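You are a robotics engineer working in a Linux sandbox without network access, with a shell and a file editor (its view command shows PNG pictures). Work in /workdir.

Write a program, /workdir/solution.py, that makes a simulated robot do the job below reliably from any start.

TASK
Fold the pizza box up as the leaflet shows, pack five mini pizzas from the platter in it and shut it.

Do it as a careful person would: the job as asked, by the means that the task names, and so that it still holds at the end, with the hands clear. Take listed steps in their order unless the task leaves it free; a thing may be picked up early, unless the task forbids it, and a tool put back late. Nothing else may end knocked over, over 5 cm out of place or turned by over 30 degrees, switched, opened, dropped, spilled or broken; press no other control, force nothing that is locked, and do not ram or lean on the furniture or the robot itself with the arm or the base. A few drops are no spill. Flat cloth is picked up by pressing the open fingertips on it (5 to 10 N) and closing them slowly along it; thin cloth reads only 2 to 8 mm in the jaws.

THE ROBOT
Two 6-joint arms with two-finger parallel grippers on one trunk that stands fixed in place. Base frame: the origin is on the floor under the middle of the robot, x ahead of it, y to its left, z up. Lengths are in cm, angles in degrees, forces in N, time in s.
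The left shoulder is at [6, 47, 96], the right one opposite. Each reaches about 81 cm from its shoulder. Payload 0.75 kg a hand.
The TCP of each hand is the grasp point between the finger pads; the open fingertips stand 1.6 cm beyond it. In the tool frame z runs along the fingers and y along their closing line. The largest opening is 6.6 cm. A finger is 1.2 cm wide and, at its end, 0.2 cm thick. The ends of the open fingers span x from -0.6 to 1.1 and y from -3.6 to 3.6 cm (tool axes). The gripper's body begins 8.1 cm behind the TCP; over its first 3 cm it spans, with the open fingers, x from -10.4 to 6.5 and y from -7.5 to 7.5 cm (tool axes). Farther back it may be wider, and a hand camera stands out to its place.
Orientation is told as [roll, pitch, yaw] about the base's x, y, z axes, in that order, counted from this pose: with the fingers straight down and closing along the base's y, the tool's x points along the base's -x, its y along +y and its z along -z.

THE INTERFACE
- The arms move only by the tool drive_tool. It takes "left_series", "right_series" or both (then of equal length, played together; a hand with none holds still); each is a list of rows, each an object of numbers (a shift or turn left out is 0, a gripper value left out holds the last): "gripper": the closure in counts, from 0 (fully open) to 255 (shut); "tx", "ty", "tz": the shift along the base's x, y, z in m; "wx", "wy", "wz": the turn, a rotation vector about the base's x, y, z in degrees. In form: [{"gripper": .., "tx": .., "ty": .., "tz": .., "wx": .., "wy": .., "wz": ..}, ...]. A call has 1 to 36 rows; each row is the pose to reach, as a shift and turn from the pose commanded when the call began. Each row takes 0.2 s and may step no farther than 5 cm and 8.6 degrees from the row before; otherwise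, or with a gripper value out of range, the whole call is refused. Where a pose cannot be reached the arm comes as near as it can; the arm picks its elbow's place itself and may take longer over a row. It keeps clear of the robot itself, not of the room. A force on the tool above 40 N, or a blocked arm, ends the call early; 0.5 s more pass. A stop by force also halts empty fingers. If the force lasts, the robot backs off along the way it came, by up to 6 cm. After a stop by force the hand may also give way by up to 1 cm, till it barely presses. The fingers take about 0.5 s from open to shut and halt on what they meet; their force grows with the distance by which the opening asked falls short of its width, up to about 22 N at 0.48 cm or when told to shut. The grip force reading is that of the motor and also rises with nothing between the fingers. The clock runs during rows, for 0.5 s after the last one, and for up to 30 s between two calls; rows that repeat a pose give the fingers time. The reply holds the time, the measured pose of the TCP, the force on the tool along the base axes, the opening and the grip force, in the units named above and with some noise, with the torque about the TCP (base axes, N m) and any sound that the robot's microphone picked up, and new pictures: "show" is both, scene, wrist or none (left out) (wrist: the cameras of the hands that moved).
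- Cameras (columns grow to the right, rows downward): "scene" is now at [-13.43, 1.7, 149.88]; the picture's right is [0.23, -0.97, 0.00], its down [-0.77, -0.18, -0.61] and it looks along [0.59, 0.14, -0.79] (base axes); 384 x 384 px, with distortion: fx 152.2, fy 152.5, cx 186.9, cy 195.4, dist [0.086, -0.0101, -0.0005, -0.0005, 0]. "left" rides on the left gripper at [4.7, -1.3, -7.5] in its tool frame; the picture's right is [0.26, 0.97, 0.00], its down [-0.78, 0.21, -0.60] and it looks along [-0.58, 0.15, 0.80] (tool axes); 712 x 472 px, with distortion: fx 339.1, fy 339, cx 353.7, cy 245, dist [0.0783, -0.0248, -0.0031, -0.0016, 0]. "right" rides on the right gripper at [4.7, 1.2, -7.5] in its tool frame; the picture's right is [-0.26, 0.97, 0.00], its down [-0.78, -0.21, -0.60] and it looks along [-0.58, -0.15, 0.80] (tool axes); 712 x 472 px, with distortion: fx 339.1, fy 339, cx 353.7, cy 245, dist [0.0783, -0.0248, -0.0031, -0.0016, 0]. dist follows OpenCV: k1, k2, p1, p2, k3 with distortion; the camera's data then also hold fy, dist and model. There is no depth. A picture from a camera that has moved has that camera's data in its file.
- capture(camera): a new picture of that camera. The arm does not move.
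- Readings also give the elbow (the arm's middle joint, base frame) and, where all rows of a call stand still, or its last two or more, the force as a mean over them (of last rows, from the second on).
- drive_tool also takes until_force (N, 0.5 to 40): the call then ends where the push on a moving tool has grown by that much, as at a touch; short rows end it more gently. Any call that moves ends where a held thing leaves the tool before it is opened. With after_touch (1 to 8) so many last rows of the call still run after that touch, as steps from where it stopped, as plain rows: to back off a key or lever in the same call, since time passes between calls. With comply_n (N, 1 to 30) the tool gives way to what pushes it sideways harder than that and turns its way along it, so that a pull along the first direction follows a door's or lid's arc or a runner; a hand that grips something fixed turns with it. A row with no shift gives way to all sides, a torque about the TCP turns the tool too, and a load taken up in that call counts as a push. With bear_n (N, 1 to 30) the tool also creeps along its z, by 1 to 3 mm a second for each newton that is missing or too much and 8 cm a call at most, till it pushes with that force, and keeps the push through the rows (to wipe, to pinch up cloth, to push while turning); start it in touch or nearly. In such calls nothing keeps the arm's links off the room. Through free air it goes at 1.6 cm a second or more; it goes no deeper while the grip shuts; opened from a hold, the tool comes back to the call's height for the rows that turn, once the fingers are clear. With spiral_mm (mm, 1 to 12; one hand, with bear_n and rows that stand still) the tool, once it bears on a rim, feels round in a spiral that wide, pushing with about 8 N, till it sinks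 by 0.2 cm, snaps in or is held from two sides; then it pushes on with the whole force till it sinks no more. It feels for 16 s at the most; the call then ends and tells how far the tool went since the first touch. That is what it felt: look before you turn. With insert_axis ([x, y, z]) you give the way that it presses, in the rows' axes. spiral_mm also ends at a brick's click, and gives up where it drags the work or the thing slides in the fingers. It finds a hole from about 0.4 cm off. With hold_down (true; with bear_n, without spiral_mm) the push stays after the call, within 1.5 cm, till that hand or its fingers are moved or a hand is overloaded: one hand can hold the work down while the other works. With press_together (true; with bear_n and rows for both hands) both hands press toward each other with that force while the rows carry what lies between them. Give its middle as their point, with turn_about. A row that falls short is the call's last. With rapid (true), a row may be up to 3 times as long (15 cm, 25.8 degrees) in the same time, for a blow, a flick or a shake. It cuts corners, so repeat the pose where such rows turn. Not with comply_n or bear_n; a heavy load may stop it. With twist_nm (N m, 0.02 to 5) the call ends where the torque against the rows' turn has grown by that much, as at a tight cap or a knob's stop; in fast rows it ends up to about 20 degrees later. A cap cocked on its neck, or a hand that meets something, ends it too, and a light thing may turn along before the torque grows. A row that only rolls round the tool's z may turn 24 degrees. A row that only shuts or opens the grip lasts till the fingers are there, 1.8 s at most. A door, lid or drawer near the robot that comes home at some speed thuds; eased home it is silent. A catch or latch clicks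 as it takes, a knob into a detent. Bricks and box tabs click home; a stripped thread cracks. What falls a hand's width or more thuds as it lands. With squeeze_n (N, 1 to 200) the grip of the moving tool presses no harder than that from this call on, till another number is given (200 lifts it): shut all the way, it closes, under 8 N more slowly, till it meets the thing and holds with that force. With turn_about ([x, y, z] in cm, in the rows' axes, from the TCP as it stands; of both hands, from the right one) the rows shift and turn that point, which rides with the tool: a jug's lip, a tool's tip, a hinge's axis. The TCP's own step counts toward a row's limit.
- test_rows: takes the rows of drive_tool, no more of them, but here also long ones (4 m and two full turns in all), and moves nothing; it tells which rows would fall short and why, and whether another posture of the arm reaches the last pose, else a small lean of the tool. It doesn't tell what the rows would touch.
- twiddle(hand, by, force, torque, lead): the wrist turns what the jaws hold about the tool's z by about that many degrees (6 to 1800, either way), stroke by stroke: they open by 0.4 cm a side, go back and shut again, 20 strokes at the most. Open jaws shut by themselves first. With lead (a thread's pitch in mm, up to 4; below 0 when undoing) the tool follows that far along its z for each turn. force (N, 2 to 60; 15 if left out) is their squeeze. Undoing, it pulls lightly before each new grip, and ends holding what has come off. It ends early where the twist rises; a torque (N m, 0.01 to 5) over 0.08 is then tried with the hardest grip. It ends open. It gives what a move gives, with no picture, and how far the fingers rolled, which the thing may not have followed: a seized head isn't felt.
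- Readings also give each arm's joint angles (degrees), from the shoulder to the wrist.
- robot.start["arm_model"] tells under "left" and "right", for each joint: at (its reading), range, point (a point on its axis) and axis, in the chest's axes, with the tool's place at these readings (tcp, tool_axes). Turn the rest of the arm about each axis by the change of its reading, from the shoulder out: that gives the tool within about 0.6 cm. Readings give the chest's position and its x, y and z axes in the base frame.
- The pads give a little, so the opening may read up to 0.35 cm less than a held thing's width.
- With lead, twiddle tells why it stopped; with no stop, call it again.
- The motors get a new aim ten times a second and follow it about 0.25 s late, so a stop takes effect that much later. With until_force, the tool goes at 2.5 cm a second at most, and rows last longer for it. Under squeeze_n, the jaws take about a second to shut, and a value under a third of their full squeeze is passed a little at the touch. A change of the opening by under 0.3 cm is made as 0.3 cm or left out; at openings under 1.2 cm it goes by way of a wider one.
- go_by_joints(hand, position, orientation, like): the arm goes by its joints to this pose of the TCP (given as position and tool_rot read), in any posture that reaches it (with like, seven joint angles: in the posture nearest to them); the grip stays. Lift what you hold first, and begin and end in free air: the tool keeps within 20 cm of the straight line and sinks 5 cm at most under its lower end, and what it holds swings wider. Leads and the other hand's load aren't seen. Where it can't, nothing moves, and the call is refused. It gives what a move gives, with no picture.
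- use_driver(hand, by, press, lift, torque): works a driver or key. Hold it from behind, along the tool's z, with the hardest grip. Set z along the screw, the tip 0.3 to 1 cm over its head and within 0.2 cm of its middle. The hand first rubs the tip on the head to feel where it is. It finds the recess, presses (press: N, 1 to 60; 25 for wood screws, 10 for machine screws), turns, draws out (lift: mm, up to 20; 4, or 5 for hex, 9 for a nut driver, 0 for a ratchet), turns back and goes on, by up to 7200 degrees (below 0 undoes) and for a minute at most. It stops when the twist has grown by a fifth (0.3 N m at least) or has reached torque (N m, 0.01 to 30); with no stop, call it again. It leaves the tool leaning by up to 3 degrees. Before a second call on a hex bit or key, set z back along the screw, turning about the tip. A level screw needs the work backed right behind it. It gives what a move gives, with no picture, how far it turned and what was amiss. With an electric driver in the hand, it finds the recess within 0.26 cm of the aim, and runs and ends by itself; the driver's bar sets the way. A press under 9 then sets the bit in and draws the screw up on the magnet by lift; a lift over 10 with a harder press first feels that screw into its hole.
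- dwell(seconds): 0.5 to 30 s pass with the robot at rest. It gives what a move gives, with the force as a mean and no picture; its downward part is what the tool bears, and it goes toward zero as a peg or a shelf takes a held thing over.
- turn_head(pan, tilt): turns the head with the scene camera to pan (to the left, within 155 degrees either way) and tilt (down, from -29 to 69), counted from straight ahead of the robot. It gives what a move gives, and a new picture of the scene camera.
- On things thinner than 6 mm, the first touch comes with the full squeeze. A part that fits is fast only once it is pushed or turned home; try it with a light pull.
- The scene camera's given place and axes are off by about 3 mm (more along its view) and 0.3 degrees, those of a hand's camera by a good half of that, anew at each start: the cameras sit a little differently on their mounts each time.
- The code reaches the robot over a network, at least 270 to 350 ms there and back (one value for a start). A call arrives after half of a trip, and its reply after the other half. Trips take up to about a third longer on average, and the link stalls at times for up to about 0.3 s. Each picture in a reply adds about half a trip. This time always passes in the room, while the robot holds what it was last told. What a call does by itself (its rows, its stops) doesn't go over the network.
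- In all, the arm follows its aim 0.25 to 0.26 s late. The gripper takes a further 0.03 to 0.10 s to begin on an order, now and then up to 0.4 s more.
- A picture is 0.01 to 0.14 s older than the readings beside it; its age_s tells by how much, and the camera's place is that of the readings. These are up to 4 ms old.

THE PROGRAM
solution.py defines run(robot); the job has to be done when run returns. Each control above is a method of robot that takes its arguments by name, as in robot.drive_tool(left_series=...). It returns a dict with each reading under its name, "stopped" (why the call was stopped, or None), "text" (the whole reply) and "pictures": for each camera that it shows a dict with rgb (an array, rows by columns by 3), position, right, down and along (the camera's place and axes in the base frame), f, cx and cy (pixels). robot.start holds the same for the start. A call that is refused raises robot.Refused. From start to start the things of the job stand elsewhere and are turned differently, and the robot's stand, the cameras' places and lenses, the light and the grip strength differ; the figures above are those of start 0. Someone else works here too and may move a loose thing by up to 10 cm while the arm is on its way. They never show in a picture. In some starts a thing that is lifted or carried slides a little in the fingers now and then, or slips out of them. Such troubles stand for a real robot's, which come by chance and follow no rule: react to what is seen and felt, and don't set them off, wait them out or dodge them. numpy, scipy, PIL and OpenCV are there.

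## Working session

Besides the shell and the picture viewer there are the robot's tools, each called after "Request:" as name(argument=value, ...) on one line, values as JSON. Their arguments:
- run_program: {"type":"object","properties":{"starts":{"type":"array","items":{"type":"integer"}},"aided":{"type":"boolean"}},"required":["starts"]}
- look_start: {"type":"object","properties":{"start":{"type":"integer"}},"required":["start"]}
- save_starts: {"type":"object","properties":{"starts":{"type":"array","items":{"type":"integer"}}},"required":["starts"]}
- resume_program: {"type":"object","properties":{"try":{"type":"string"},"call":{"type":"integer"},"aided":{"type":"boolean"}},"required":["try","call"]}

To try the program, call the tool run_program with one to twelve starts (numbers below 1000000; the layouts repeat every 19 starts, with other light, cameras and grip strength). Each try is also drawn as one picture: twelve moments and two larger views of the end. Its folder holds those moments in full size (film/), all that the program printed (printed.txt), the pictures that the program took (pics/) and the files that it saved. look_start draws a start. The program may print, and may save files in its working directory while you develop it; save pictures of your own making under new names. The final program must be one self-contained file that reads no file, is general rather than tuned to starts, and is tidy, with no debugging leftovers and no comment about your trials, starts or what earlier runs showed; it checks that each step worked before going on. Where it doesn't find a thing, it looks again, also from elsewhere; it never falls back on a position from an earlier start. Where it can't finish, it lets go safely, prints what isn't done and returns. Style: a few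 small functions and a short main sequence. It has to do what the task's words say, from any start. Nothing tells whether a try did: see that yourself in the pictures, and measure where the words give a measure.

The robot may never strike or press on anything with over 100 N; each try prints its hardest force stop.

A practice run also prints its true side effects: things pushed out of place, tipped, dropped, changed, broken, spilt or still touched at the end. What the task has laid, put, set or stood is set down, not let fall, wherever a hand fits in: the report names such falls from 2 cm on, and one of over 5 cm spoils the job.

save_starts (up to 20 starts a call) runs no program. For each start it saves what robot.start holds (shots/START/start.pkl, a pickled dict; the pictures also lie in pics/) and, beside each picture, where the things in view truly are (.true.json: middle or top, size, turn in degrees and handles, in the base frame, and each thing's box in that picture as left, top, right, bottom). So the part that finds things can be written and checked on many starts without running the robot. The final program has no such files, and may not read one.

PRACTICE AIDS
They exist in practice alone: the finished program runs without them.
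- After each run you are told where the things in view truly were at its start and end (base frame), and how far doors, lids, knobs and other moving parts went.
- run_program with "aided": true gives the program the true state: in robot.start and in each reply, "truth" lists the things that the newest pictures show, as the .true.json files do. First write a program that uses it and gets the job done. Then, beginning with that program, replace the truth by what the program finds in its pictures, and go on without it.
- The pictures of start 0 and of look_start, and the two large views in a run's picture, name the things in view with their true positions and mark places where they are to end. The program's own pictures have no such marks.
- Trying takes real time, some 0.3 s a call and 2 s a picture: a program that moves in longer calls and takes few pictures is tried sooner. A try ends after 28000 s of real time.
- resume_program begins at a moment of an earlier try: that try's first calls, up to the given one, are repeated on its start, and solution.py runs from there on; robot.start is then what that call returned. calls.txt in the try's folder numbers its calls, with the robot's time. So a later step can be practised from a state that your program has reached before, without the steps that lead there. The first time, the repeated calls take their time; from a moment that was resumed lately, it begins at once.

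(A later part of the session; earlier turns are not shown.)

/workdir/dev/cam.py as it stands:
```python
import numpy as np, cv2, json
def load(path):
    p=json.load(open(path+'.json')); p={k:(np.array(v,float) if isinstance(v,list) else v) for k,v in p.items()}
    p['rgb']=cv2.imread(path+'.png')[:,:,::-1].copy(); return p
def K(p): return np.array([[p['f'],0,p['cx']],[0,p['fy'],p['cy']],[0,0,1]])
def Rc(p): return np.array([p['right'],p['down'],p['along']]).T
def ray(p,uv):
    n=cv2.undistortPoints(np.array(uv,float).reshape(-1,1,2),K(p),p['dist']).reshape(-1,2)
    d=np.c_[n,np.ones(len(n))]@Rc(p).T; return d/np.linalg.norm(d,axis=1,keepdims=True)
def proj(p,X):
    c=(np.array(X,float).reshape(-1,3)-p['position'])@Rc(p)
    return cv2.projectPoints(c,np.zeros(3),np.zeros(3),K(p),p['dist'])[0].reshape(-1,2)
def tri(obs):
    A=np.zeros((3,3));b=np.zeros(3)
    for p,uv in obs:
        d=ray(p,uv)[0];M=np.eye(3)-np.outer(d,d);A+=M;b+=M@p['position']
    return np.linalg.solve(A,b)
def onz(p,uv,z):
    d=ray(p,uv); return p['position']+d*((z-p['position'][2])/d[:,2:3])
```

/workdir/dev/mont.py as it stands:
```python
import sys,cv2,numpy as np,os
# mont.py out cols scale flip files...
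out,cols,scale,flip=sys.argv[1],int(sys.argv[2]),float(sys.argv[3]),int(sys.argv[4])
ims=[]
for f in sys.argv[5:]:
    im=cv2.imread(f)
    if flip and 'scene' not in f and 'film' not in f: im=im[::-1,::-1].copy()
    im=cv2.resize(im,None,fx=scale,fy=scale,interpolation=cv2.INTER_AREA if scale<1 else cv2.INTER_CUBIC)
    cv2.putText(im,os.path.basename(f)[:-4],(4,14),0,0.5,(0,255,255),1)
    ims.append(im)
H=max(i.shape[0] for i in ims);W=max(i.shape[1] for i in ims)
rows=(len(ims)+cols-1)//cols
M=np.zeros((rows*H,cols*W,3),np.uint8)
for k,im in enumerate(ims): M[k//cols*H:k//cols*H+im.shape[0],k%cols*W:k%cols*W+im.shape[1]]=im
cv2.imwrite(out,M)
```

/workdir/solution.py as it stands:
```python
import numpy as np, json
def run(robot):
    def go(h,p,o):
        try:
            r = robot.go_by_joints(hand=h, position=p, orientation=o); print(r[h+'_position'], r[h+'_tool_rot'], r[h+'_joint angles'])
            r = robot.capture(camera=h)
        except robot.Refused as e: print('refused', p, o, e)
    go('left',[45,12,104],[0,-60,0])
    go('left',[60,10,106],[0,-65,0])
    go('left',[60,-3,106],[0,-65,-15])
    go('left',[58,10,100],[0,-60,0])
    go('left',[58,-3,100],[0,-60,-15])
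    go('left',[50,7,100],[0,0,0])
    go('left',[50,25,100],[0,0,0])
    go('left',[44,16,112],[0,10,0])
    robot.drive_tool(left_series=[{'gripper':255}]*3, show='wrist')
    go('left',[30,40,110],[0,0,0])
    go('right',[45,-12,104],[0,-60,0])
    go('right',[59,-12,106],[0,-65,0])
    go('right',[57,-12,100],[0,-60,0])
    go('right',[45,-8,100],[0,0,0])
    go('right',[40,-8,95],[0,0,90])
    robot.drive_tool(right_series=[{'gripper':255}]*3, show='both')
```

View /workdir/tmp/a.png

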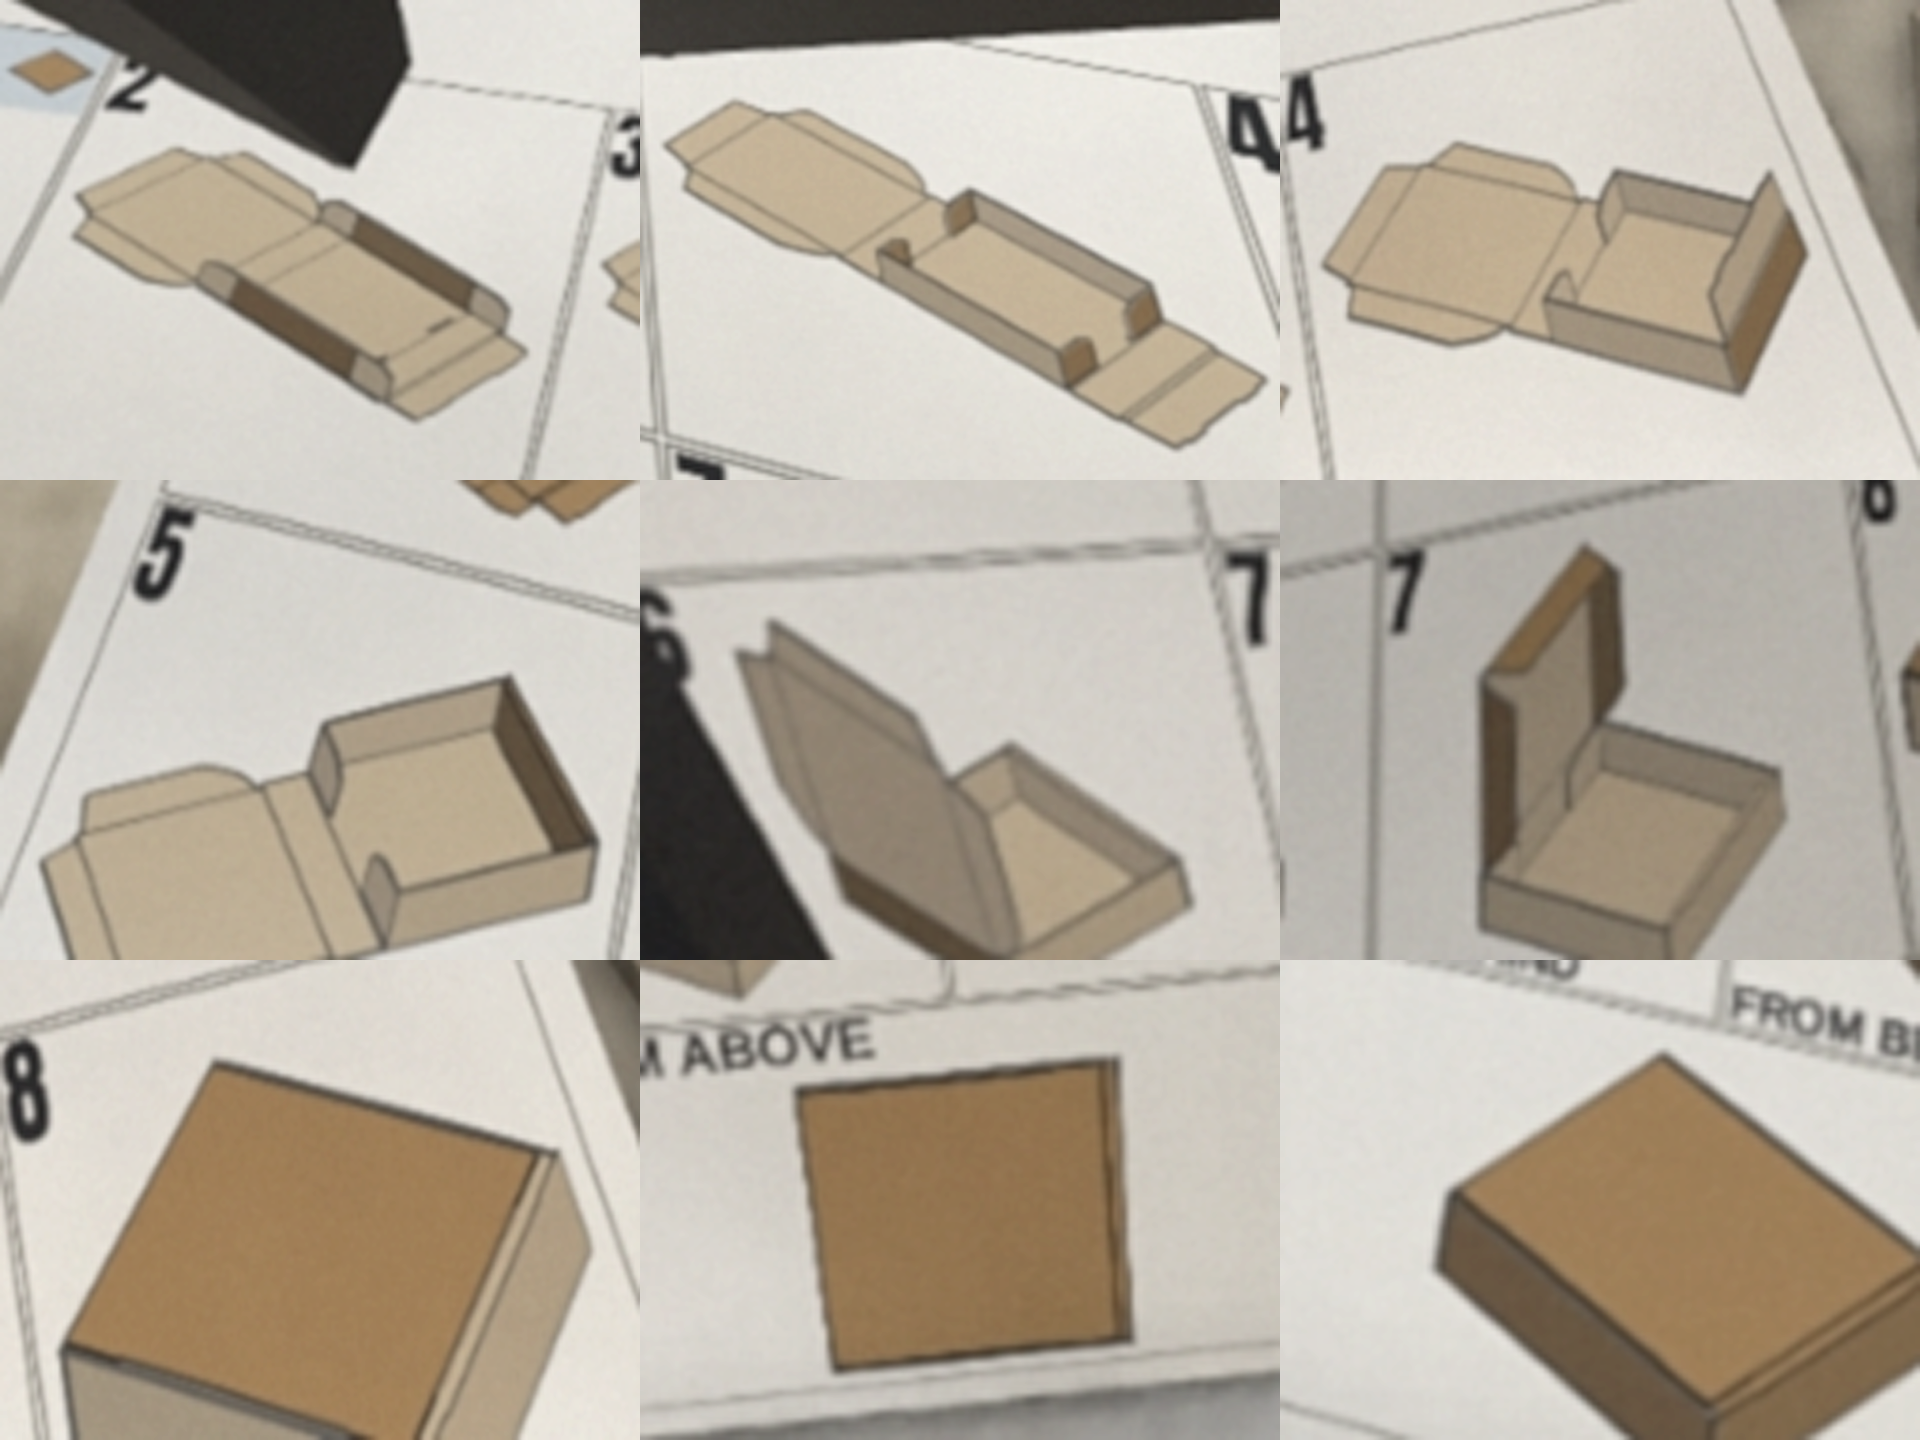

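```bash
cd /workdir; cat > dev/geo0.py <<'EOF'
import json,numpy as np,collections
D=collections.defaultdict(list)
for i in range(19):
    T={}
    for c in ['scene','left','right']:
        for t in json.load(open(f'shots/{i}/pics/000_{c}.true.json'))['things']:
            T[t['name']]=t
    b=np.array(T['pizza box']['centre'])
    A=[];
    for n,t in T.items():
        if 'axis' in t and n.endswith('wall'):
            a=np.array(t['axis']); a=a*(1 if 'back' in n else -1); A.append(a)
    # refine yaw by symmetric pairs
    d=np.array(T['pizza box right side']['centre'])-np.array(T['pizza box left side']['centre']) if 'pizza box right side' in T and 'pizza box left side' in T else np.mean(A,0)
    yaw=np.arctan2(d[1],d[0]); R=np.array([[np.cos(yaw),-np.sin(yaw),0],[np.sin(yaw),np.cos(yaw),0],[0,0,1]])
    print(i,round(np.degrees(yaw),1),T['pizza box']['yaw'],end=' | ')
    for n,t in T.items():
        if n.startswith('pizza box'):
            for k in ['centre','pivot','top']:
                if k in t: D[n,k].append((np.array(t[k])-b)@R)
            if 'handles' in t: D[n,'h'].append((np.array(t['handles'][0])-b)@R)
print()
for k in sorted(D): print(k,len(D[k]),np.round(np.mean(D[k],0),2),np.round(np.std(D[k],0),2))
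EOF
python3 dev/geo0.py
```

```text
0 30.9 31.0 | 1 -13.9 -14.0 | 2 -23.2 -23.0 | 3 9.8 10.0 | 4 -21.1 -21.0 | 5 -5.1 -5.0 | 6 -12.2 -12.0 | 7 -175.3 -175.0 | 8 6.3 6.0 | 9 -26.6 -27.0 | 10 4.3 4.0 | 11 -3.4 -3.0 | 12 -1.0 -1.0 | 13 17.8 18.0 | 14 7.5 7.0 | 15 -0.7 -1.0 | 16 2.6 2.0 | 17 -4.3 -4.0 | 18 -21.6 -22.0 | 
('pizza box', 'centre') 19 [0. 0. 0.] [0. 0. 0.]
('pizza box back wall', 'centre') 16 [ 0.02 12.58  0.  ] [0.05 0.03 0.  ]
('pizza box back wall', 'pivot') 16 [ 0.02 10.16  0.  ] [0.04 0.04 0.  ]
('pizza box front wall', 'centre') 18 [ -0.   -12.57   0.  ] [0.05 0.04 0.  ]
('pizza box front wall', 'pivot') 18 [ 1.000e-02 -1.016e+01  0.000e+00] [0.05 0.04 0.  ]
('pizza box inner wall', 'centre') 18 [ -0. -18.   0.] [0.05 0.04 0.  ]
('pizza box inner wall', 'h') 18 [ -0.   -19.56   0.  ] [0.04 0.03 0.  ]
('pizza box inner wall', 'pivot') 18 [-1.000e-02 -1.564e+01  0.000e+00] [0.05 0.03 0.  ]
('pizza box inside', 'top') 19 [0.01 0.18 0.2 ] [0.04 0.04 0.  ]
('pizza box left back ear', 'centre') 15 [-12.03  12.55   0.  ] [0.05 0.04 0.  ]
('pizza box left back ear', 'h') 15 [-11.06  14.59   0.  ] [0.04 0.04 0.  ]
('pizza box left back ear', 'pivot') 15 [-12.1    9.84   0.  ] [0.05 0.04 0.  ]
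('pizza box left front ear', 'centre') 17 [-12.06 -12.73   0.  ] [0.05 0.04 0.  ]
('pizza box left front ear', 'h') 17 [-11.08 -15.01   0.  ] [0.05 0.04 0.  ]
('pizza box left front ear', 'pivot') 17 [-12.12  -9.8    0.  ] [0.05 0.03 0.  ]
('pizza box left lid wing', 'centre') 2 [-11.09  24.99   0.  ] [0.02 0.01 0.  ]
('pizza box left lid wing', 'h') 2 [-12.38  26.06   0.  ] [0.   0.05 0.  ]
('pizza box left lid wing', 'pivot') 2 [-9.14 24.67  0.  ] [0.05 0.03 0.  ]
('pizza box left side', 'centre') 19 [-1.206e+01  1.000e-02  0.000e+00] [0.04 0.04 0.  ]
('pizza box left side', 'pivot') 19 [-9.64  0.01  0.  ] [0.04 0.04 0.  ]
('pizza box lid', 'centre') 1 [ 0.04 24.68  0.  ] [0. 0. 0.]
('pizza box lid', 'pivot') 1 [ 0.04 14.95  0.  ] [0. 0. 0.]
('pizza box lid flap', 'centre') 1 [ 0.1  36.22  0.  ] [0. 0. 0.]
('pizza box lid flap', 'h') 1 [ 0.1  37.52  0.  ] [0. 0. 0.]
('pizza box lid flap', 'pivot') 1 [ 0.04 34.31  0.  ] [0. 0. 0.]
('pizza box right back ear', 'centre') 1 [12.03 12.55  0.  ] [0. 0. 0.]
('pizza box right back ear', 'h') 1 [11.71 14.58  0.  ] [0. 0. 0.]
('pizza box right back ear', 'pivot') 1 [12.1   9.85  0.  ] [0. 0. 0.]
('pizza box right front ear', 'centre') 16 [ 12.05 -12.73   0.  ] [0.04 0.05 0.  ]
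('pizza box right front ear', 'h') 16 [ 11.62 -15.04   0.  ] [0.05 0.03 0.  ]
('pizza box right front ear', 'pivot') 16 [12.12 -9.81  0.  ] [0.04 0.05 0.  ]
('pizza box right lid wing', 'centre') 1 [11.1  24.97  0.  ] [0. 0. 0.]
('pizza box right lid wing', 'h') 1 [12.5  26.06  0.  ] [0. 0. 0.]
('pizza box right lid wing', 'pivot') 1 [ 9.27 24.62  0.  ] [0. 0. 0.]
('pizza box right side', 'centre') 15 [12.08  0.    0.  ] [0.04 0.03 0.  ]
('pizza box right side', 'pivot') 15 [9.68 0.   0.  ] [0.04 0.04 0.  ]
('pizza box wall top', 'centre') 18 [ -0.   -15.31   0.  ] [0.05 0.04 0.  ]
('pizza box wall top', 'pivot') 18 [  0.   -14.96   0.  ] [0.05 0.03 0.  ]
```

```bash
cd /workdir; python3 dev/mont.py tmp/a.png 1 2.2 1 runs/004_start12/pics/031_right.png runs/003_start12/pics/002_left.png
```

```text
(no output)
```

View /workdir/tmp/a.png

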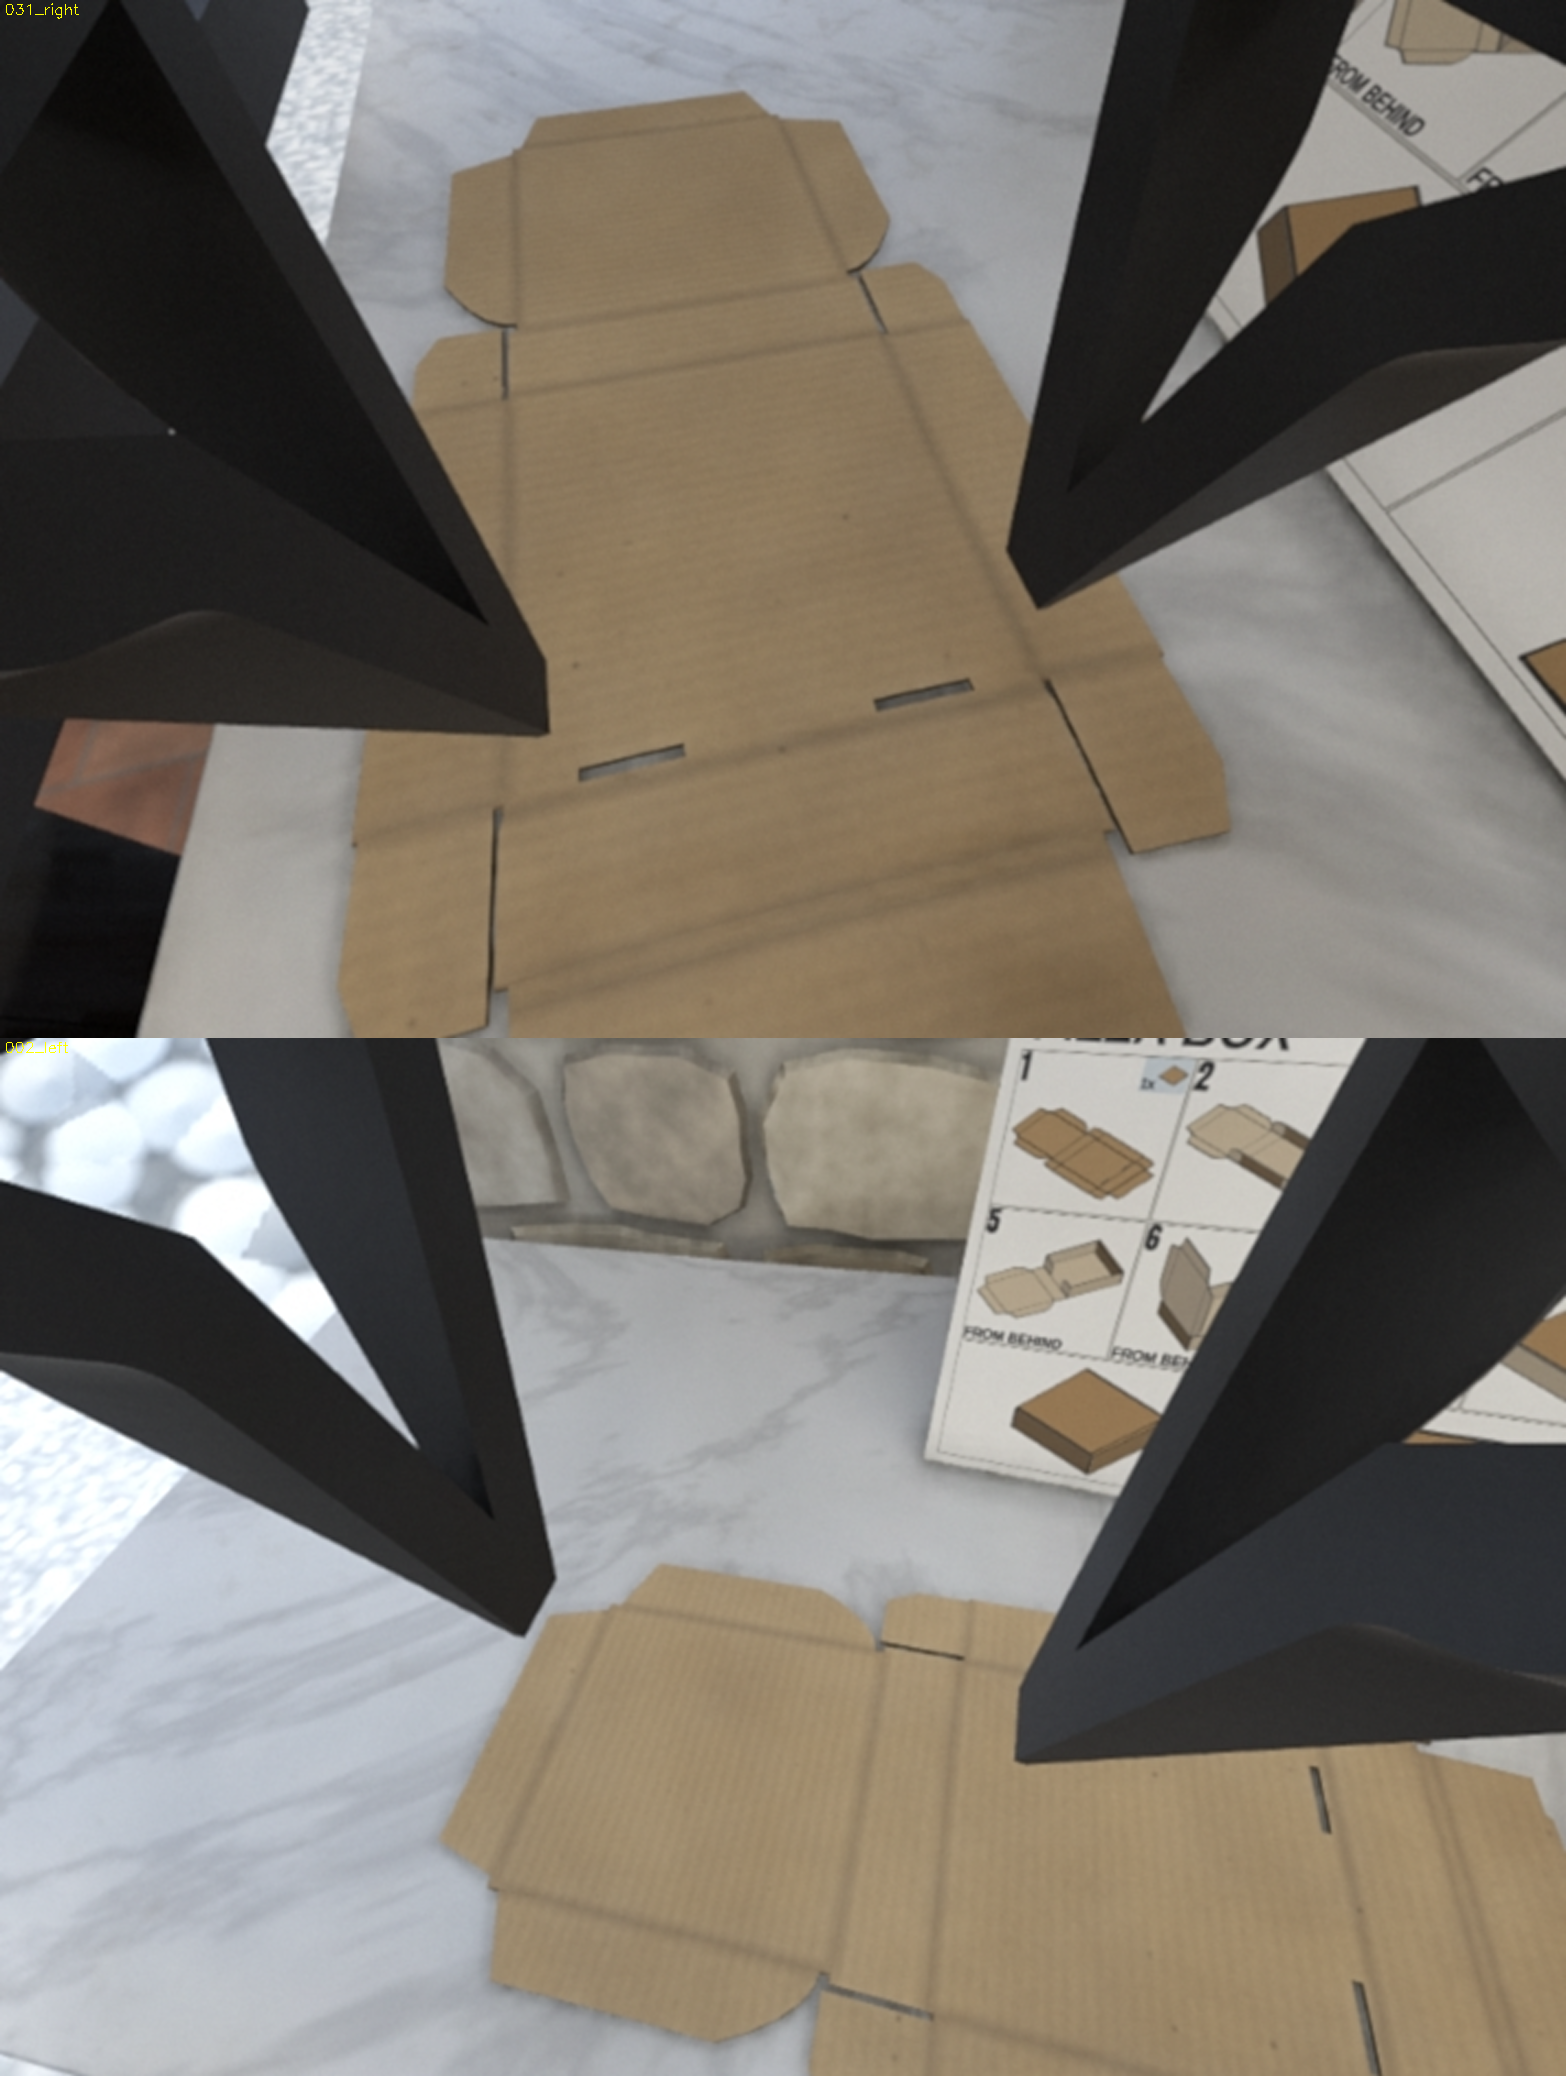

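```bash
cd /workdir; cat > dev/rect0.py <<'EOF'
import sys; sys.path.insert(0,'dev')
from cam import *
from scipy.spatial.transform import Rotation as Rot
def pnp(p,X,uv):
    ok,r,t=cv2.solvePnP(np.array(X,float),np.array(uv,float),K(p),p['dist'],flags=cv2.SOLVEPNP_SQPNP)
    r,t=cv2.solvePnPRefineLM(np.array(X,float),np.array(uv,float),K(p),p['dist'],r,t)
    R=cv2.Rodrigues(r)[0].T; q=dict(p); q['position']=(-R@t).ravel(); q['right'],q['down'],q['along']=R.T
    print(np.round(proj(q,X)-uv,1).tolist()); return q
def rect(q,s=25):
    u=np.arange(-17,17,1/s); v=np.arange(-24,41,1/s)
    V,U=np.meshgrid(v,u)
    m=proj(q,np.c_[U.ravel(),V.ravel(),np.full(U.size,.3)]).reshape(*U.shape,2).astype(np.float32)
    im=cv2.remap(q['rgb'][:,:,::-1].copy(),m[...,0],m[...,1],cv2.INTER_CUBIC)
    for a in range(-24,41):
        cv2.line(im,((a+24)*s,0),((a+24)*s,8),(0,0,255),1)
        if a%5==0: cv2.putText(im,str(a),((a+24)*s-8,22),0,0.45,(0,0,255))
        for b in range(-17,17): im[(b+17)*s,(a+24)*s]=(0,0,255); 
    for b in range(-15,17,5): cv2.putText(im,str(b),(0,(b+17)*s+4),0,0.45,(0,0,255))
    for a in range(-20,41,5):
        for b in range(-15,17,5): cv2.circle(im,((a+24)*s,(b+17)*s),2,(255,0,0))
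    return im
def un(pts,oy=0): return np.array([[711-((x+.5)/2.2-.5),471-((y-oy+.5)/2.2-.5)] for x,y in pts])
p=load('runs/004_start12/pics/031_right')
X=[(-9.65,10.16),(9.65,10.16),(-9.65,-10.16),(9.65,-10.16),(-9.2,34.3),(9.2,34.3),(-9.2,14.95),(9.2,14.95),(-14.45,-9.8),(14.45,-9.8)]
X=[(a,b,.3) for a,b in X]
q=pnp(p,X,un([(506,398),(884,331),(499,808),(1047,681),(516,152),(776,116),(517,327),(849,272),(354,846),(1163,654)]))
B=Rot.from_euler('z',-1,degrees=True).as_matrix()
def rep(p,q):
    print('true',B@q['position']+[40.1,6.6,74],'read',p['position'],'rot',Rot.from_matrix(B@Rc(q)@Rc(p).T).as_rotvec(degrees=True))
rep(p,q)
p2=load('runs/003_start12/pics/002_left')
X=[(-9.65,10.16),(9.65,10.16),(-9.2,34.3),(9.2,34.3),(-9.2,14.95),(9.2,14.95),(9.65,-14.96)]
X=[(a,b,.3) for a,b in X]
q2=pnp(p2,X,un([(932,2016),(964,1659),(499,1889),(610,1607),(825,1973),(880,1651),(1422,1746)],1038))
rep(p2,q2)
cv2.imwrite('tmp/a.png',np.vstack([rect(q),rect(q2)]))
EOF
python3 dev/rect0.py
```

```text
[[-1.4, 1.5], [1.6, 0.7], [-1.6, -2.4], [0.9, -1.8], [0.5, 0.8], [-0.5, 1.0], [-0.3, -2.2], [0.3, -2.2], [1.7, 2.3], [-1.1, 2.3]]
true [ 38.78182393 -12.73810506 100.52885104] read [ 38.9  -12.81 100.79] rot [3.09781993 0.35698278 1.7483999 ]
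[[3.3, 1.2], [1.8, -0.2], [1.3, -0.3], [-1.2, 0.8], [-3.2, -1.6], [-2.2, -0.7], [-0.2, 0.8]]
true [ 28.37713365  19.69913101 119.93941873] read [ 25.68  20.27 118.81] rot [ 2.92654346  3.08725317 -2.81261695]
```

View /workdir/tmp/a.png

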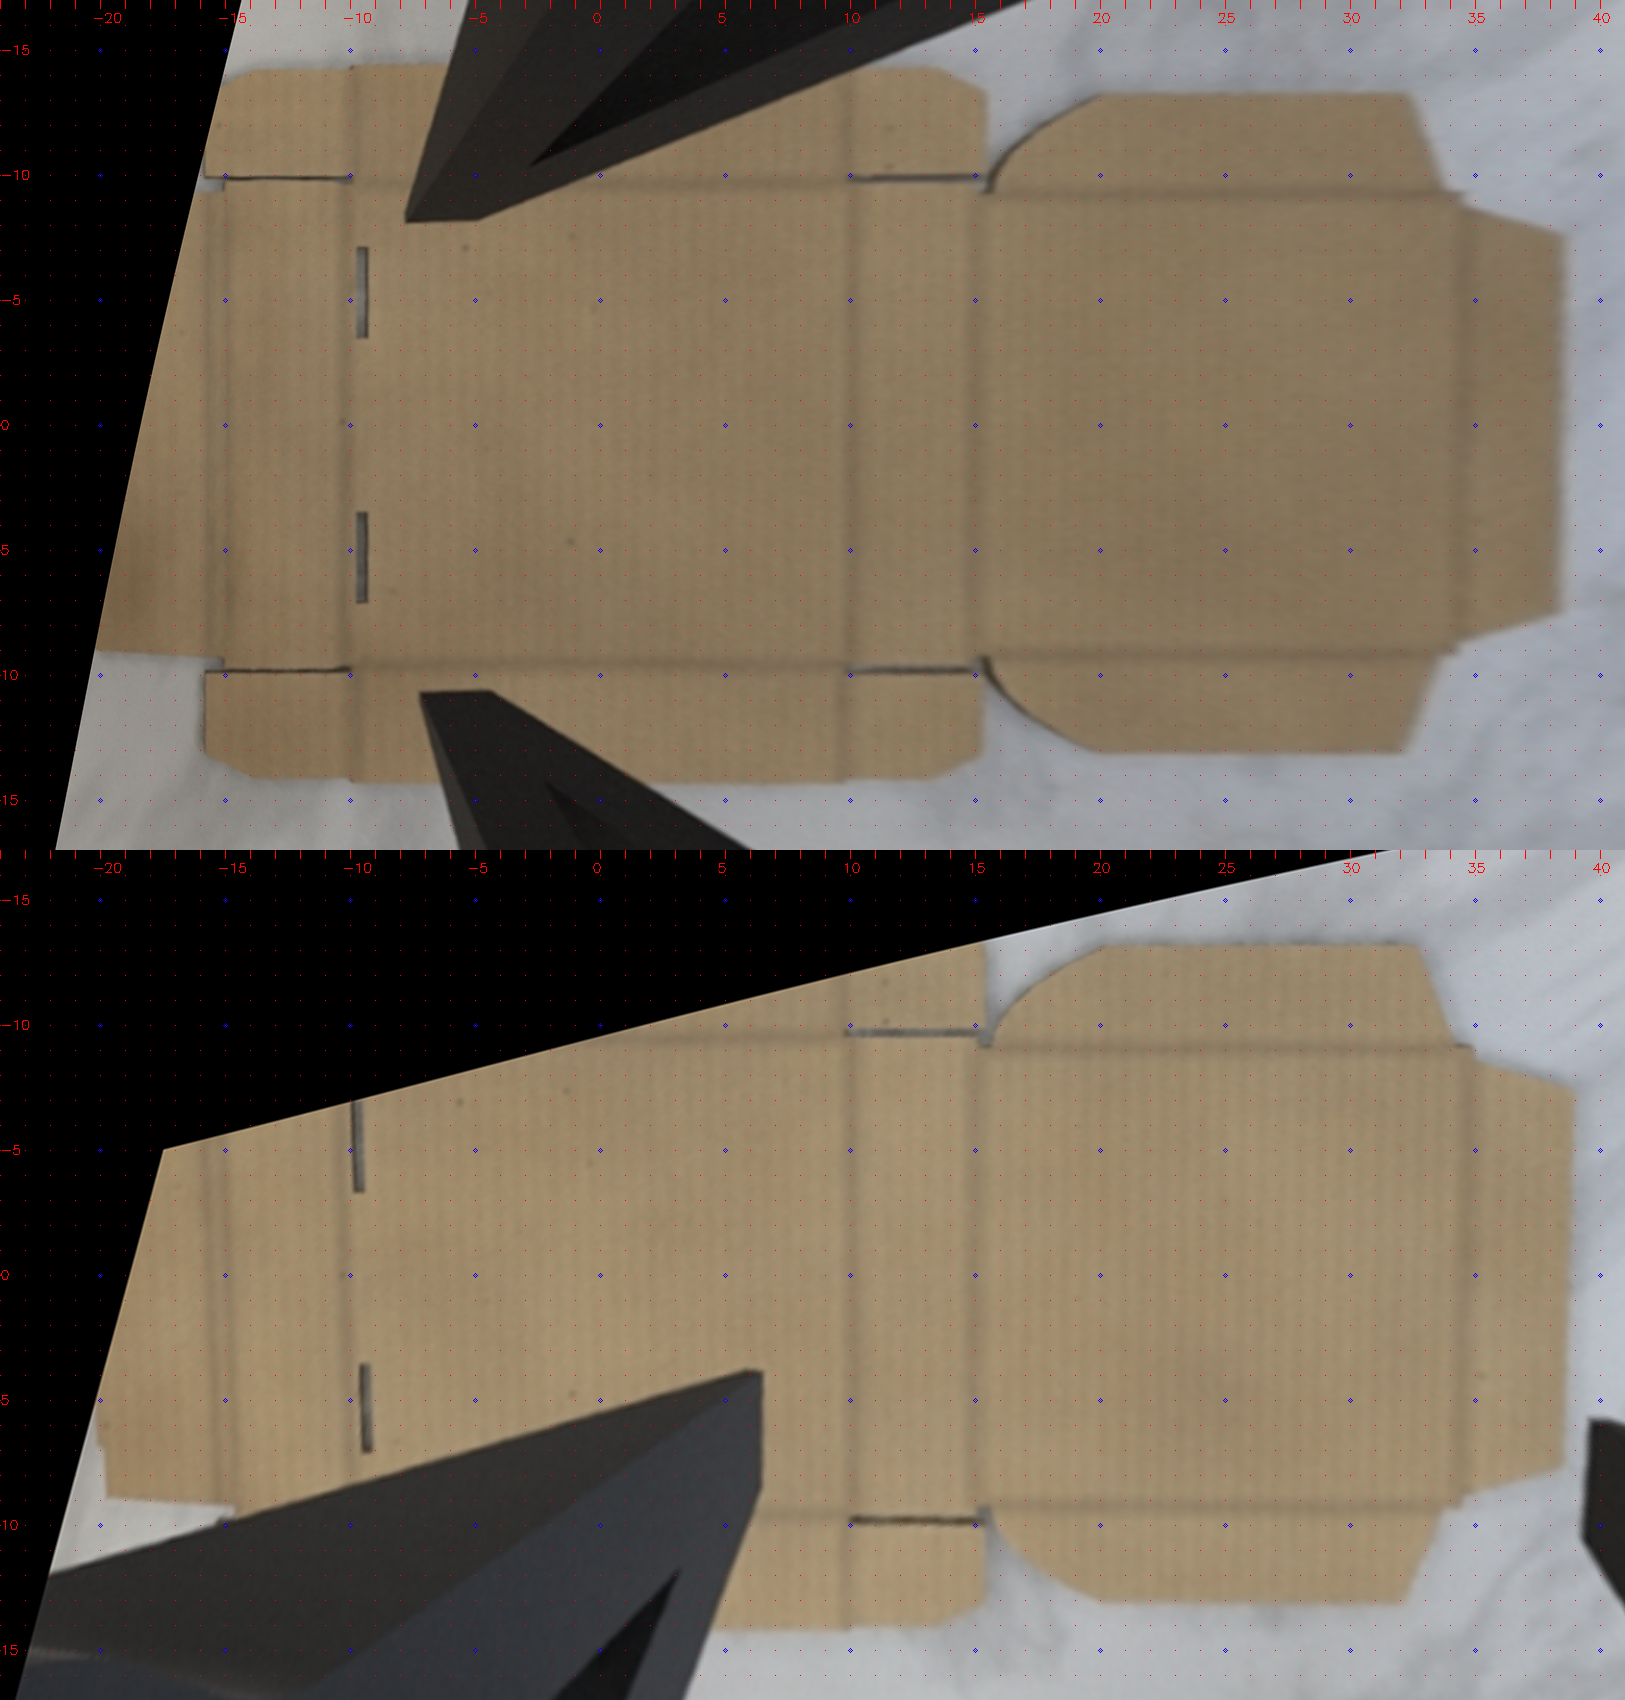

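```bash
cd /workdir
cat > dev/kin.py <<'EOF'
import numpy as np
from scipy.spatial.transform import Rotation as Rot
SIGN = {'left': -1.0, 'right': 1.0}
R0 = np.diag([-1.0, 1.0, -1.0])
UPPER, BEND, FORE, HAND = 30.594, np.radians(11.31), 30.0, 19.97
LIM = np.radians([[-175, 175], [-104, 70], [2, 178], [-175, 175], [-105, 126], [-175, 175]])
def rz(a): c, s = np.cos(a), np.sin(a); return np.array([[c, -s, 0], [s, c, 0], [0, 0, 1.0]])
def ry(a): c, s = np.cos(a), np.sin(a); return np.array([[c, 0, s], [0, 1.0, 0], [-s, 0, c]])
def rx(a): c, s = np.cos(a), np.sin(a); return np.array([[1.0, 0, 0], [0, c, -s], [0, s, c]])
def rot_of(rpy): return Rot.from_euler('xyz', rpy, degrees=True).as_matrix() @ R0
def rpy_of(R): return Rot.from_matrix(R @ R0).as_euler('xyz', degrees=True)
def rotvec(R): return Rot.from_matrix(R).as_rotvec()
def expm(w): return Rot.from_rotvec(w).as_matrix()
def shoulder(h): return np.array([6.0, -47.0 * SIGN[h], 96.0])
def chain(h, q):
    s = SIGN[h]; S = shoulder(h)
    A = rz(s * q[0]); E = S + A @ ry(q[1] + BEND)[:, 2] * UPPER
    B = A @ ry(q[1] + q[2]); W = E + B[:, 2] * FORE
    C = B @ rz(s * q[3]); R = C @ ry(q[4]) @ rz(s * q[5])
    axes = np.array([[0, 0, s], A[:, 1], A[:, 1], s * B[:, 2], C[:, 1], s * R[:, 2]])
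    return W + R[:, 2] * HAND, R, axes, np.array([S, S, E, W, W, W])
def fk(h, q): return chain(h, q)[:2]
def jac(h, q):
    p, R, ax, pt = chain(h, q)
    return np.vstack([np.cross(ax, p - pt).T, ax.T])
def ik(h, p, R, near=None):
    s = SIGN[h]; w = p - R[:, 2] * HAND - shoulder(h)
    d = np.linalg.norm(w)
    if d > UPPER + FORE - 0.05: return None
    az = np.arctan2(w[1], w[0])
    el = np.arccos(np.clip((d * d - UPPER ** 2 - FORE ** 2) / (2 * UPPER * FORE), -1, 1))
    up = np.arctan2(np.hypot(w[0], w[1]), w[2]) - np.arctan2(FORE * np.sin(el), UPPER + FORE * np.cos(el))
    M = (rz(az) @ ry(up + el)).T @ R
    b = np.arccos(np.clip(M[2, 2], -1, 1)); a = np.arctan2(M[1, 2], M[0, 2]); c = np.arctan2(M[2, 1], -M[2, 0])
    wrap = lambda x: (x + np.pi) % (2 * np.pi) - np.pi
    sols = [np.array([s * az, up - BEND, el + BEND, s * wrap(a + k), b * sg, s * wrap(c + k)]) for k, sg in ((0, 1), (np.pi, -1))]
    if near is None: return sols[0]
    return min(sols, key=lambda q: np.abs(q - near).sum())
def inlim(q, m=0.0): return q is not None and np.all(q > LIM[:, 0] + m) and np.all(q < LIM[:, 1] - m)
def joints(r, h): return np.radians(np.delete(r[h + '_joint angles'], 2))
def readpose(r, h): return np.array(r[h + '_position']), rot_of(r[h + '_tool_rot'])
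EOF
cat > dev/logrobot.py <<'EOF'
import pickle, cv2
class Log:
    def __init__(self, robot):
        self.r = robot; self.Refused = robot.Refused; self.start = robot.start; self.f = open('log.pkl', 'wb'); self.n = 0
        self.note = {}
        self.put('start', {}, robot.start)
    def put(self, name, kw, rep):
        rep = dict(rep)
        rep['pictures'] = {c: {**p, 'rgb': cv2.imencode('.png', p['rgb'])[1]} for c, p in (rep.get('pictures') or {}).items()}
        pickle.dump(dict(n=self.n, name=name, kw=kw, rep=rep, note=self.note), self.f); self.f.flush(); self.note = {}; self.n += 1
    def __getattr__(self, name):
        def call(**kw):
            rep = getattr(self.r, name)(**kw); self.put(name, kw, rep); return rep
        return call
EOF
cat > dev/rd.py <<'EOF'
import pickle, cv2, glob, numpy as np
def rundir(n): return sorted(glob.glob(f'/workdir/runs/{int(n):03d}_*'))[0]
def readlog(n, pics=True):
    L = []
    with open(rundir(n) + '/log.pkl', 'rb') as f:
        while True:
            try: e = pickle.load(f)
            except (EOFError, pickle.UnpicklingError): break
            if pics:
                for p in e['rep']['pictures'].values(): p['rgb'] = cv2.imdecode(p['rgb'], 1)
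            L.append(e)
    return L
EOF
cat > dev/exp1.py <<'EOF'
def run(robot):
    robot = Log(robot)
    T = {t['name']: t for t in robot.start['truth']}
    c = np.array(T['pizza box']['centre'])
    rng = np.random.default_rng(int(c[0] * 10))
    home = {'left': ([30, 35, 105], [0, 0, 0]), 'right': ([30, -35, 105], [0, 0, 0])}
    for h in home: robot.go_by_joints(hand=h, position=home[h][0], orientation=home[h][1])
    for h in ['left', 'right']:
        pc, Rc = np.array(home[h][0], float), rot_of(home[h][1]); qc = ik(h, pc, Rc)
        def go(q1, show='wrist'):
            nonlocal pc, Rc, qc
            n = int(np.clip(np.ceil(np.abs(q1 - qc).max() / np.radians(4.0)), 2, 34))
            qs = [qc + (q1 - qc) * k / n for k in range(1, n + 1)] + [q1]
            rows = []
            for q in qs:
                p, R = fk(h, q); d = (p - pc) / 100; w = np.degrees(rotvec(R @ Rc.T))
                rows.append(dict(zip(['tx', 'ty', 'tz', 'wx', 'wy', 'wz'], map(float, [*d, *w]))))
            robot.note = dict(h=h, q=q1, q0=qc)
            try: r = robot.drive_tool(**{h + '_series': rows, 'show': show})
            except robot.Refused as e: print(e); return
            pc, Rc, qc = p, R, q1
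            if r['stopped']: print(r['stopped'])
        k = 0
        while k < 22:
            p = c + [rng.uniform(-8, 8), rng.uniform(-12, 22), rng.uniform(8, 22)]
            az = np.arctan2(*(p - shoulder(h))[1::-1]) + rng.uniform(-1, 1)
            R = rz(az) @ ry(-rng.uniform(0, 0.8)) @ rz(rng.uniform(-2, 2)) @ R0
            q = ik(h, p, R, qc)
            if not inlim(q, 0.15) or q[2] < 0.5 or q[4] < 0.3 or np.abs(q - qc).max() > 1.8: continue
            cam = p + R @ [4.7, 0, -7.5]; al = R @ np.array([-0.4, 0, 0.9])
            hit = cam + al * (74 - cam[2]) / al[2]
            if al[2] > -0.6 or abs(hit[0] - c[0]) > 8 or abs(hit[1] - c[1] - 8) > 16: continue
            if min(fk(h, qc + (q - qc) * t)[0][2] for t in np.linspace(0, 1, 9)) < 81: continue
            go(q); k += 1
            if k % 4 == 0: go(q + rng.choice([-1, 1], 6) * np.radians([2, 2, 2, 7, 7, 7]))
        robot.go_by_joints(hand=h, position=home[h][0], orientation=home[h][1])
EOF
cat dev/kin.py dev/logrobot.py dev/exp1.py > solution.py
python3 - <<'EOF'
import sys; sys.path.insert(0,'dev')
from kin import *
import pickle
for i in range(0,19,3):
    s=pickle.load(open(f'shots/{i}/start.pkl','rb'))
    for h in SIGN:
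        p,R=fk(h,joints(s,h)); pr,Rr=readpose(s,h)
        print(np.round(p-pr,2),np.round(np.degrees(rotvec(R@Rr.T)),2),np.round(np.degrees(ik(h,pr,Rr)-joints(s,h)),2))
EOF
```

```text
[ 0.   -0.02 -0.02] [ 0.06  0.02 -0.1 ] [-0.04 -0.06  0.04  0.04 -0.03  0.06]
[ 0.01  0.08 -0.07] [0.02 0.07 0.1 ] [-0.   -0.2   0.2  -0.07 -0.01  0.08]
[-0.02 -0.04 -0.01] [-0.07  0.02  0.  ] [-0.02 -0.01  0.01 -0.06  0.04 -0.03]
[ 0.03 -0.02 -0.03] [-0.04  0.14  0.  ] [ 0.04 -0.15  0.15  0.   -0.14  0.05]
[-0.01 -0.03 -0.03] [ 0.04  0.05 -0.11] [-0.02 -0.12  0.13 -0.02 -0.08  0.09]
[ 0.08 -0.02  0.01] [0.02 0.04 0.1 ] [ 0.1  -0.12  0.17 -0.03 -0.07  0.21]
[-0.02 -0.05 -0.02] [ 0.01  0.03 -0.1 ] [-0.04 -0.13  0.19 -0.02 -0.08  0.06]
[ 0.05 -0.   -0.03] [-0.09  0.1   0.  ] [-0.03 -0.17  0.14  0.08 -0.07 -0.03]
[ 0.06 -0.03 -0.05] [-0.    0.07  0.  ] [ 0.06 -0.18  0.22 -0.06 -0.07  0.06]
[0.06 0.05 0.03] [ 0.01 -0.05  0.09] [-0.06 -0.11  0.17  0.   -0.01  0.04]
[ 0.02 -0.04 -0.  ] [-0.04  0.02  0.01] [ 0.01 -0.1   0.18 -0.04 -0.05  0.01]
[0.07 0.01 0.07] [ 0.04 -0.11 -0.02] [ 0.01 -0.04  0.16 -0.05 -0.02 -0.  ]
[ 0.05 -0.03 -0.05] [-0.03 -0.01 -0.01] [ 0.03 -0.16  0.22 -0.   -0.03  0.04]
[0.03 0.02 0.02] [-0.02  0.03  0.08] [-0.02 -0.09  0.12  0.01 -0.08  0.06]
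```

Request:
run_program(starts=[12,15], aided=true)

```text
start 12: the simulator could not run this start; take another

start 15: the program ran to its end; ended at 191 s after 58 calls; force stops 0; side effects: none; picture: runs/005_start15/film.png
truly, at the start (base frame, cm): pizza box middle [36.1, 2.5, 74.1], turned -1.0 degrees; mini pizza middle [52.4, -38.0, 76.0], turned 131.0 degrees; pizza box inside top [36.1, 2.6, 74.3], turned -1.0 degrees; mini pizza middle [43.6, -23.4, 76.0], turned -149.0 degrees; mini pizza middle [43.0, -38.7, 76.0], turned 61.0 degrees; mini pizza middle [48.0, -30.7, 76.0], turned -9.0 degrees; mini pizza middle [38.6, -31.3, 76.0], turned -79.0 degrees; pizza box left side middle [24.1, 2.6, 74.1], turned to 0.0 degrees (shut 90.0, open 0.0); pizza box left front ear middle [23.9, -10.1, 74.1], turned to -0.0 degrees (shut 90.0, open 0.0); pizza box front wall middle [36.0, -10.1, 74.1], turned to -0.0 degrees (shut 90.0, open 0.0); pizza box wall top middle [35.9, -12.8, 74.1], turned to 0.0 degrees (shut 90.0, open 0.0); pizza box inner wall middle [35.9, -15.5, 74.1], turned to 0.0 degrees (shut 90.0, open 0.0); pizza box left back ear middle [24.3, 15.2, 74.1], turned to 0.0 degrees (shut 90.0, open 0.0); pizza box back wall middle [36.3, 15.1, 74.1], turned to -0.0 degrees (shut 90.0, open 0.0); pizza box right side middle [48.2, 2.3, 74.1], turned to 0.0 degrees (shut 90.0, open 0.0); pizza box right front ear middle [48.0, -10.4, 74.1], turned to -0.0 degrees (shut 90.0, open 0.0)
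truly, at the end (base frame, cm): pizza box middle [36.1, 2.5, 74.1], turned -1.0 degrees; mini pizza middle [52.4, -38.0, 76.0], turned 131.0 degrees; pizza box inside top [36.1, 2.6, 74.3], turned -1.0 degrees; mini pizza middle [43.6, -23.4, 76.0], turned -149.0 degrees; mini pizza middle [43.0, -38.7, 76.0], turned 61.0 degrees; mini pizza middle [48.0, -30.7, 76.0], turned -9.0 degrees; mini pizza middle [38.6, -31.3, 76.0], turned -79.0 degrees; pizza box lid flap middle [36.7, 38.7, 74.1], turned to 0.0 degrees (shut 90.0, open 0.0); pizza box left lid wing middle [25.4, 27.6, 74.1], turned to 0.0 degrees (shut 90.0, open 0.0); pizza box lid middle [36.5, 27.1, 74.1], turned to 0.0 degrees (shut 90.0, open 0.0); platter middle [44.4, -32.9, 74.6], turned -149.0 degrees; pizza box right lid wing middle [47.6, 27.3, 74.1], turned to 0.0 degrees (shut 90.0, open 0.0); pizza box inner wall middle [35.9, -15.5, 74.1], turned to 0.0 degrees (shut 90.0, open 0.0); pizza box left back ear middle [24.3, 15.2, 74.1], turned to 0.0 degrees (shut 90.0, open 0.0); pizza box back wall middle [36.3, 15.1, 74.1], turned to -0.0 degrees (shut 90.0, open 0.0); pizza box wall top middle [35.9, -12.8, 74.1], turned to 0.0 degrees (shut 90.0, open 0.0)
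truly, parts that move: pizza box left side turns from 90 (shut) to 0 (open) degrees: 0 at the start, 0 to 0 on the way, 0 at the end; pizza box left front ear turns from 90 (shut) to 0 (open) degrees: -0 at the start, -0 to -0 on the way, -0 at the end; pizza box front wall turns from 90 (shut) to 0 (open) degrees: -0 at the start, -0 to -0 on the way, -0 at the end; pizza box wall top turns from 90 (shut) to 0 (open) degrees: 0 at the start, 0 to 0 on the way, 0 at the end; pizza box inner wall turns from 90 (shut) to 0 (open) degrees: 0 at the start, 0 to 0 on the way, 0 at the end; pizza box left back ear turns from 90 (shut) to 0 (open) degrees: 0 at the start, 0 to 0 on the way, 0 at the end; pizza box back wall turns from 90 (shut) to 0 (open) degrees: -0 at the start, -0 to -0 on the way, -0 at the end; pizza box right side turns from 90 (shut) to 0 (open) degrees: 0 at the start, 0 to 0 on the way, 0 at the end
```

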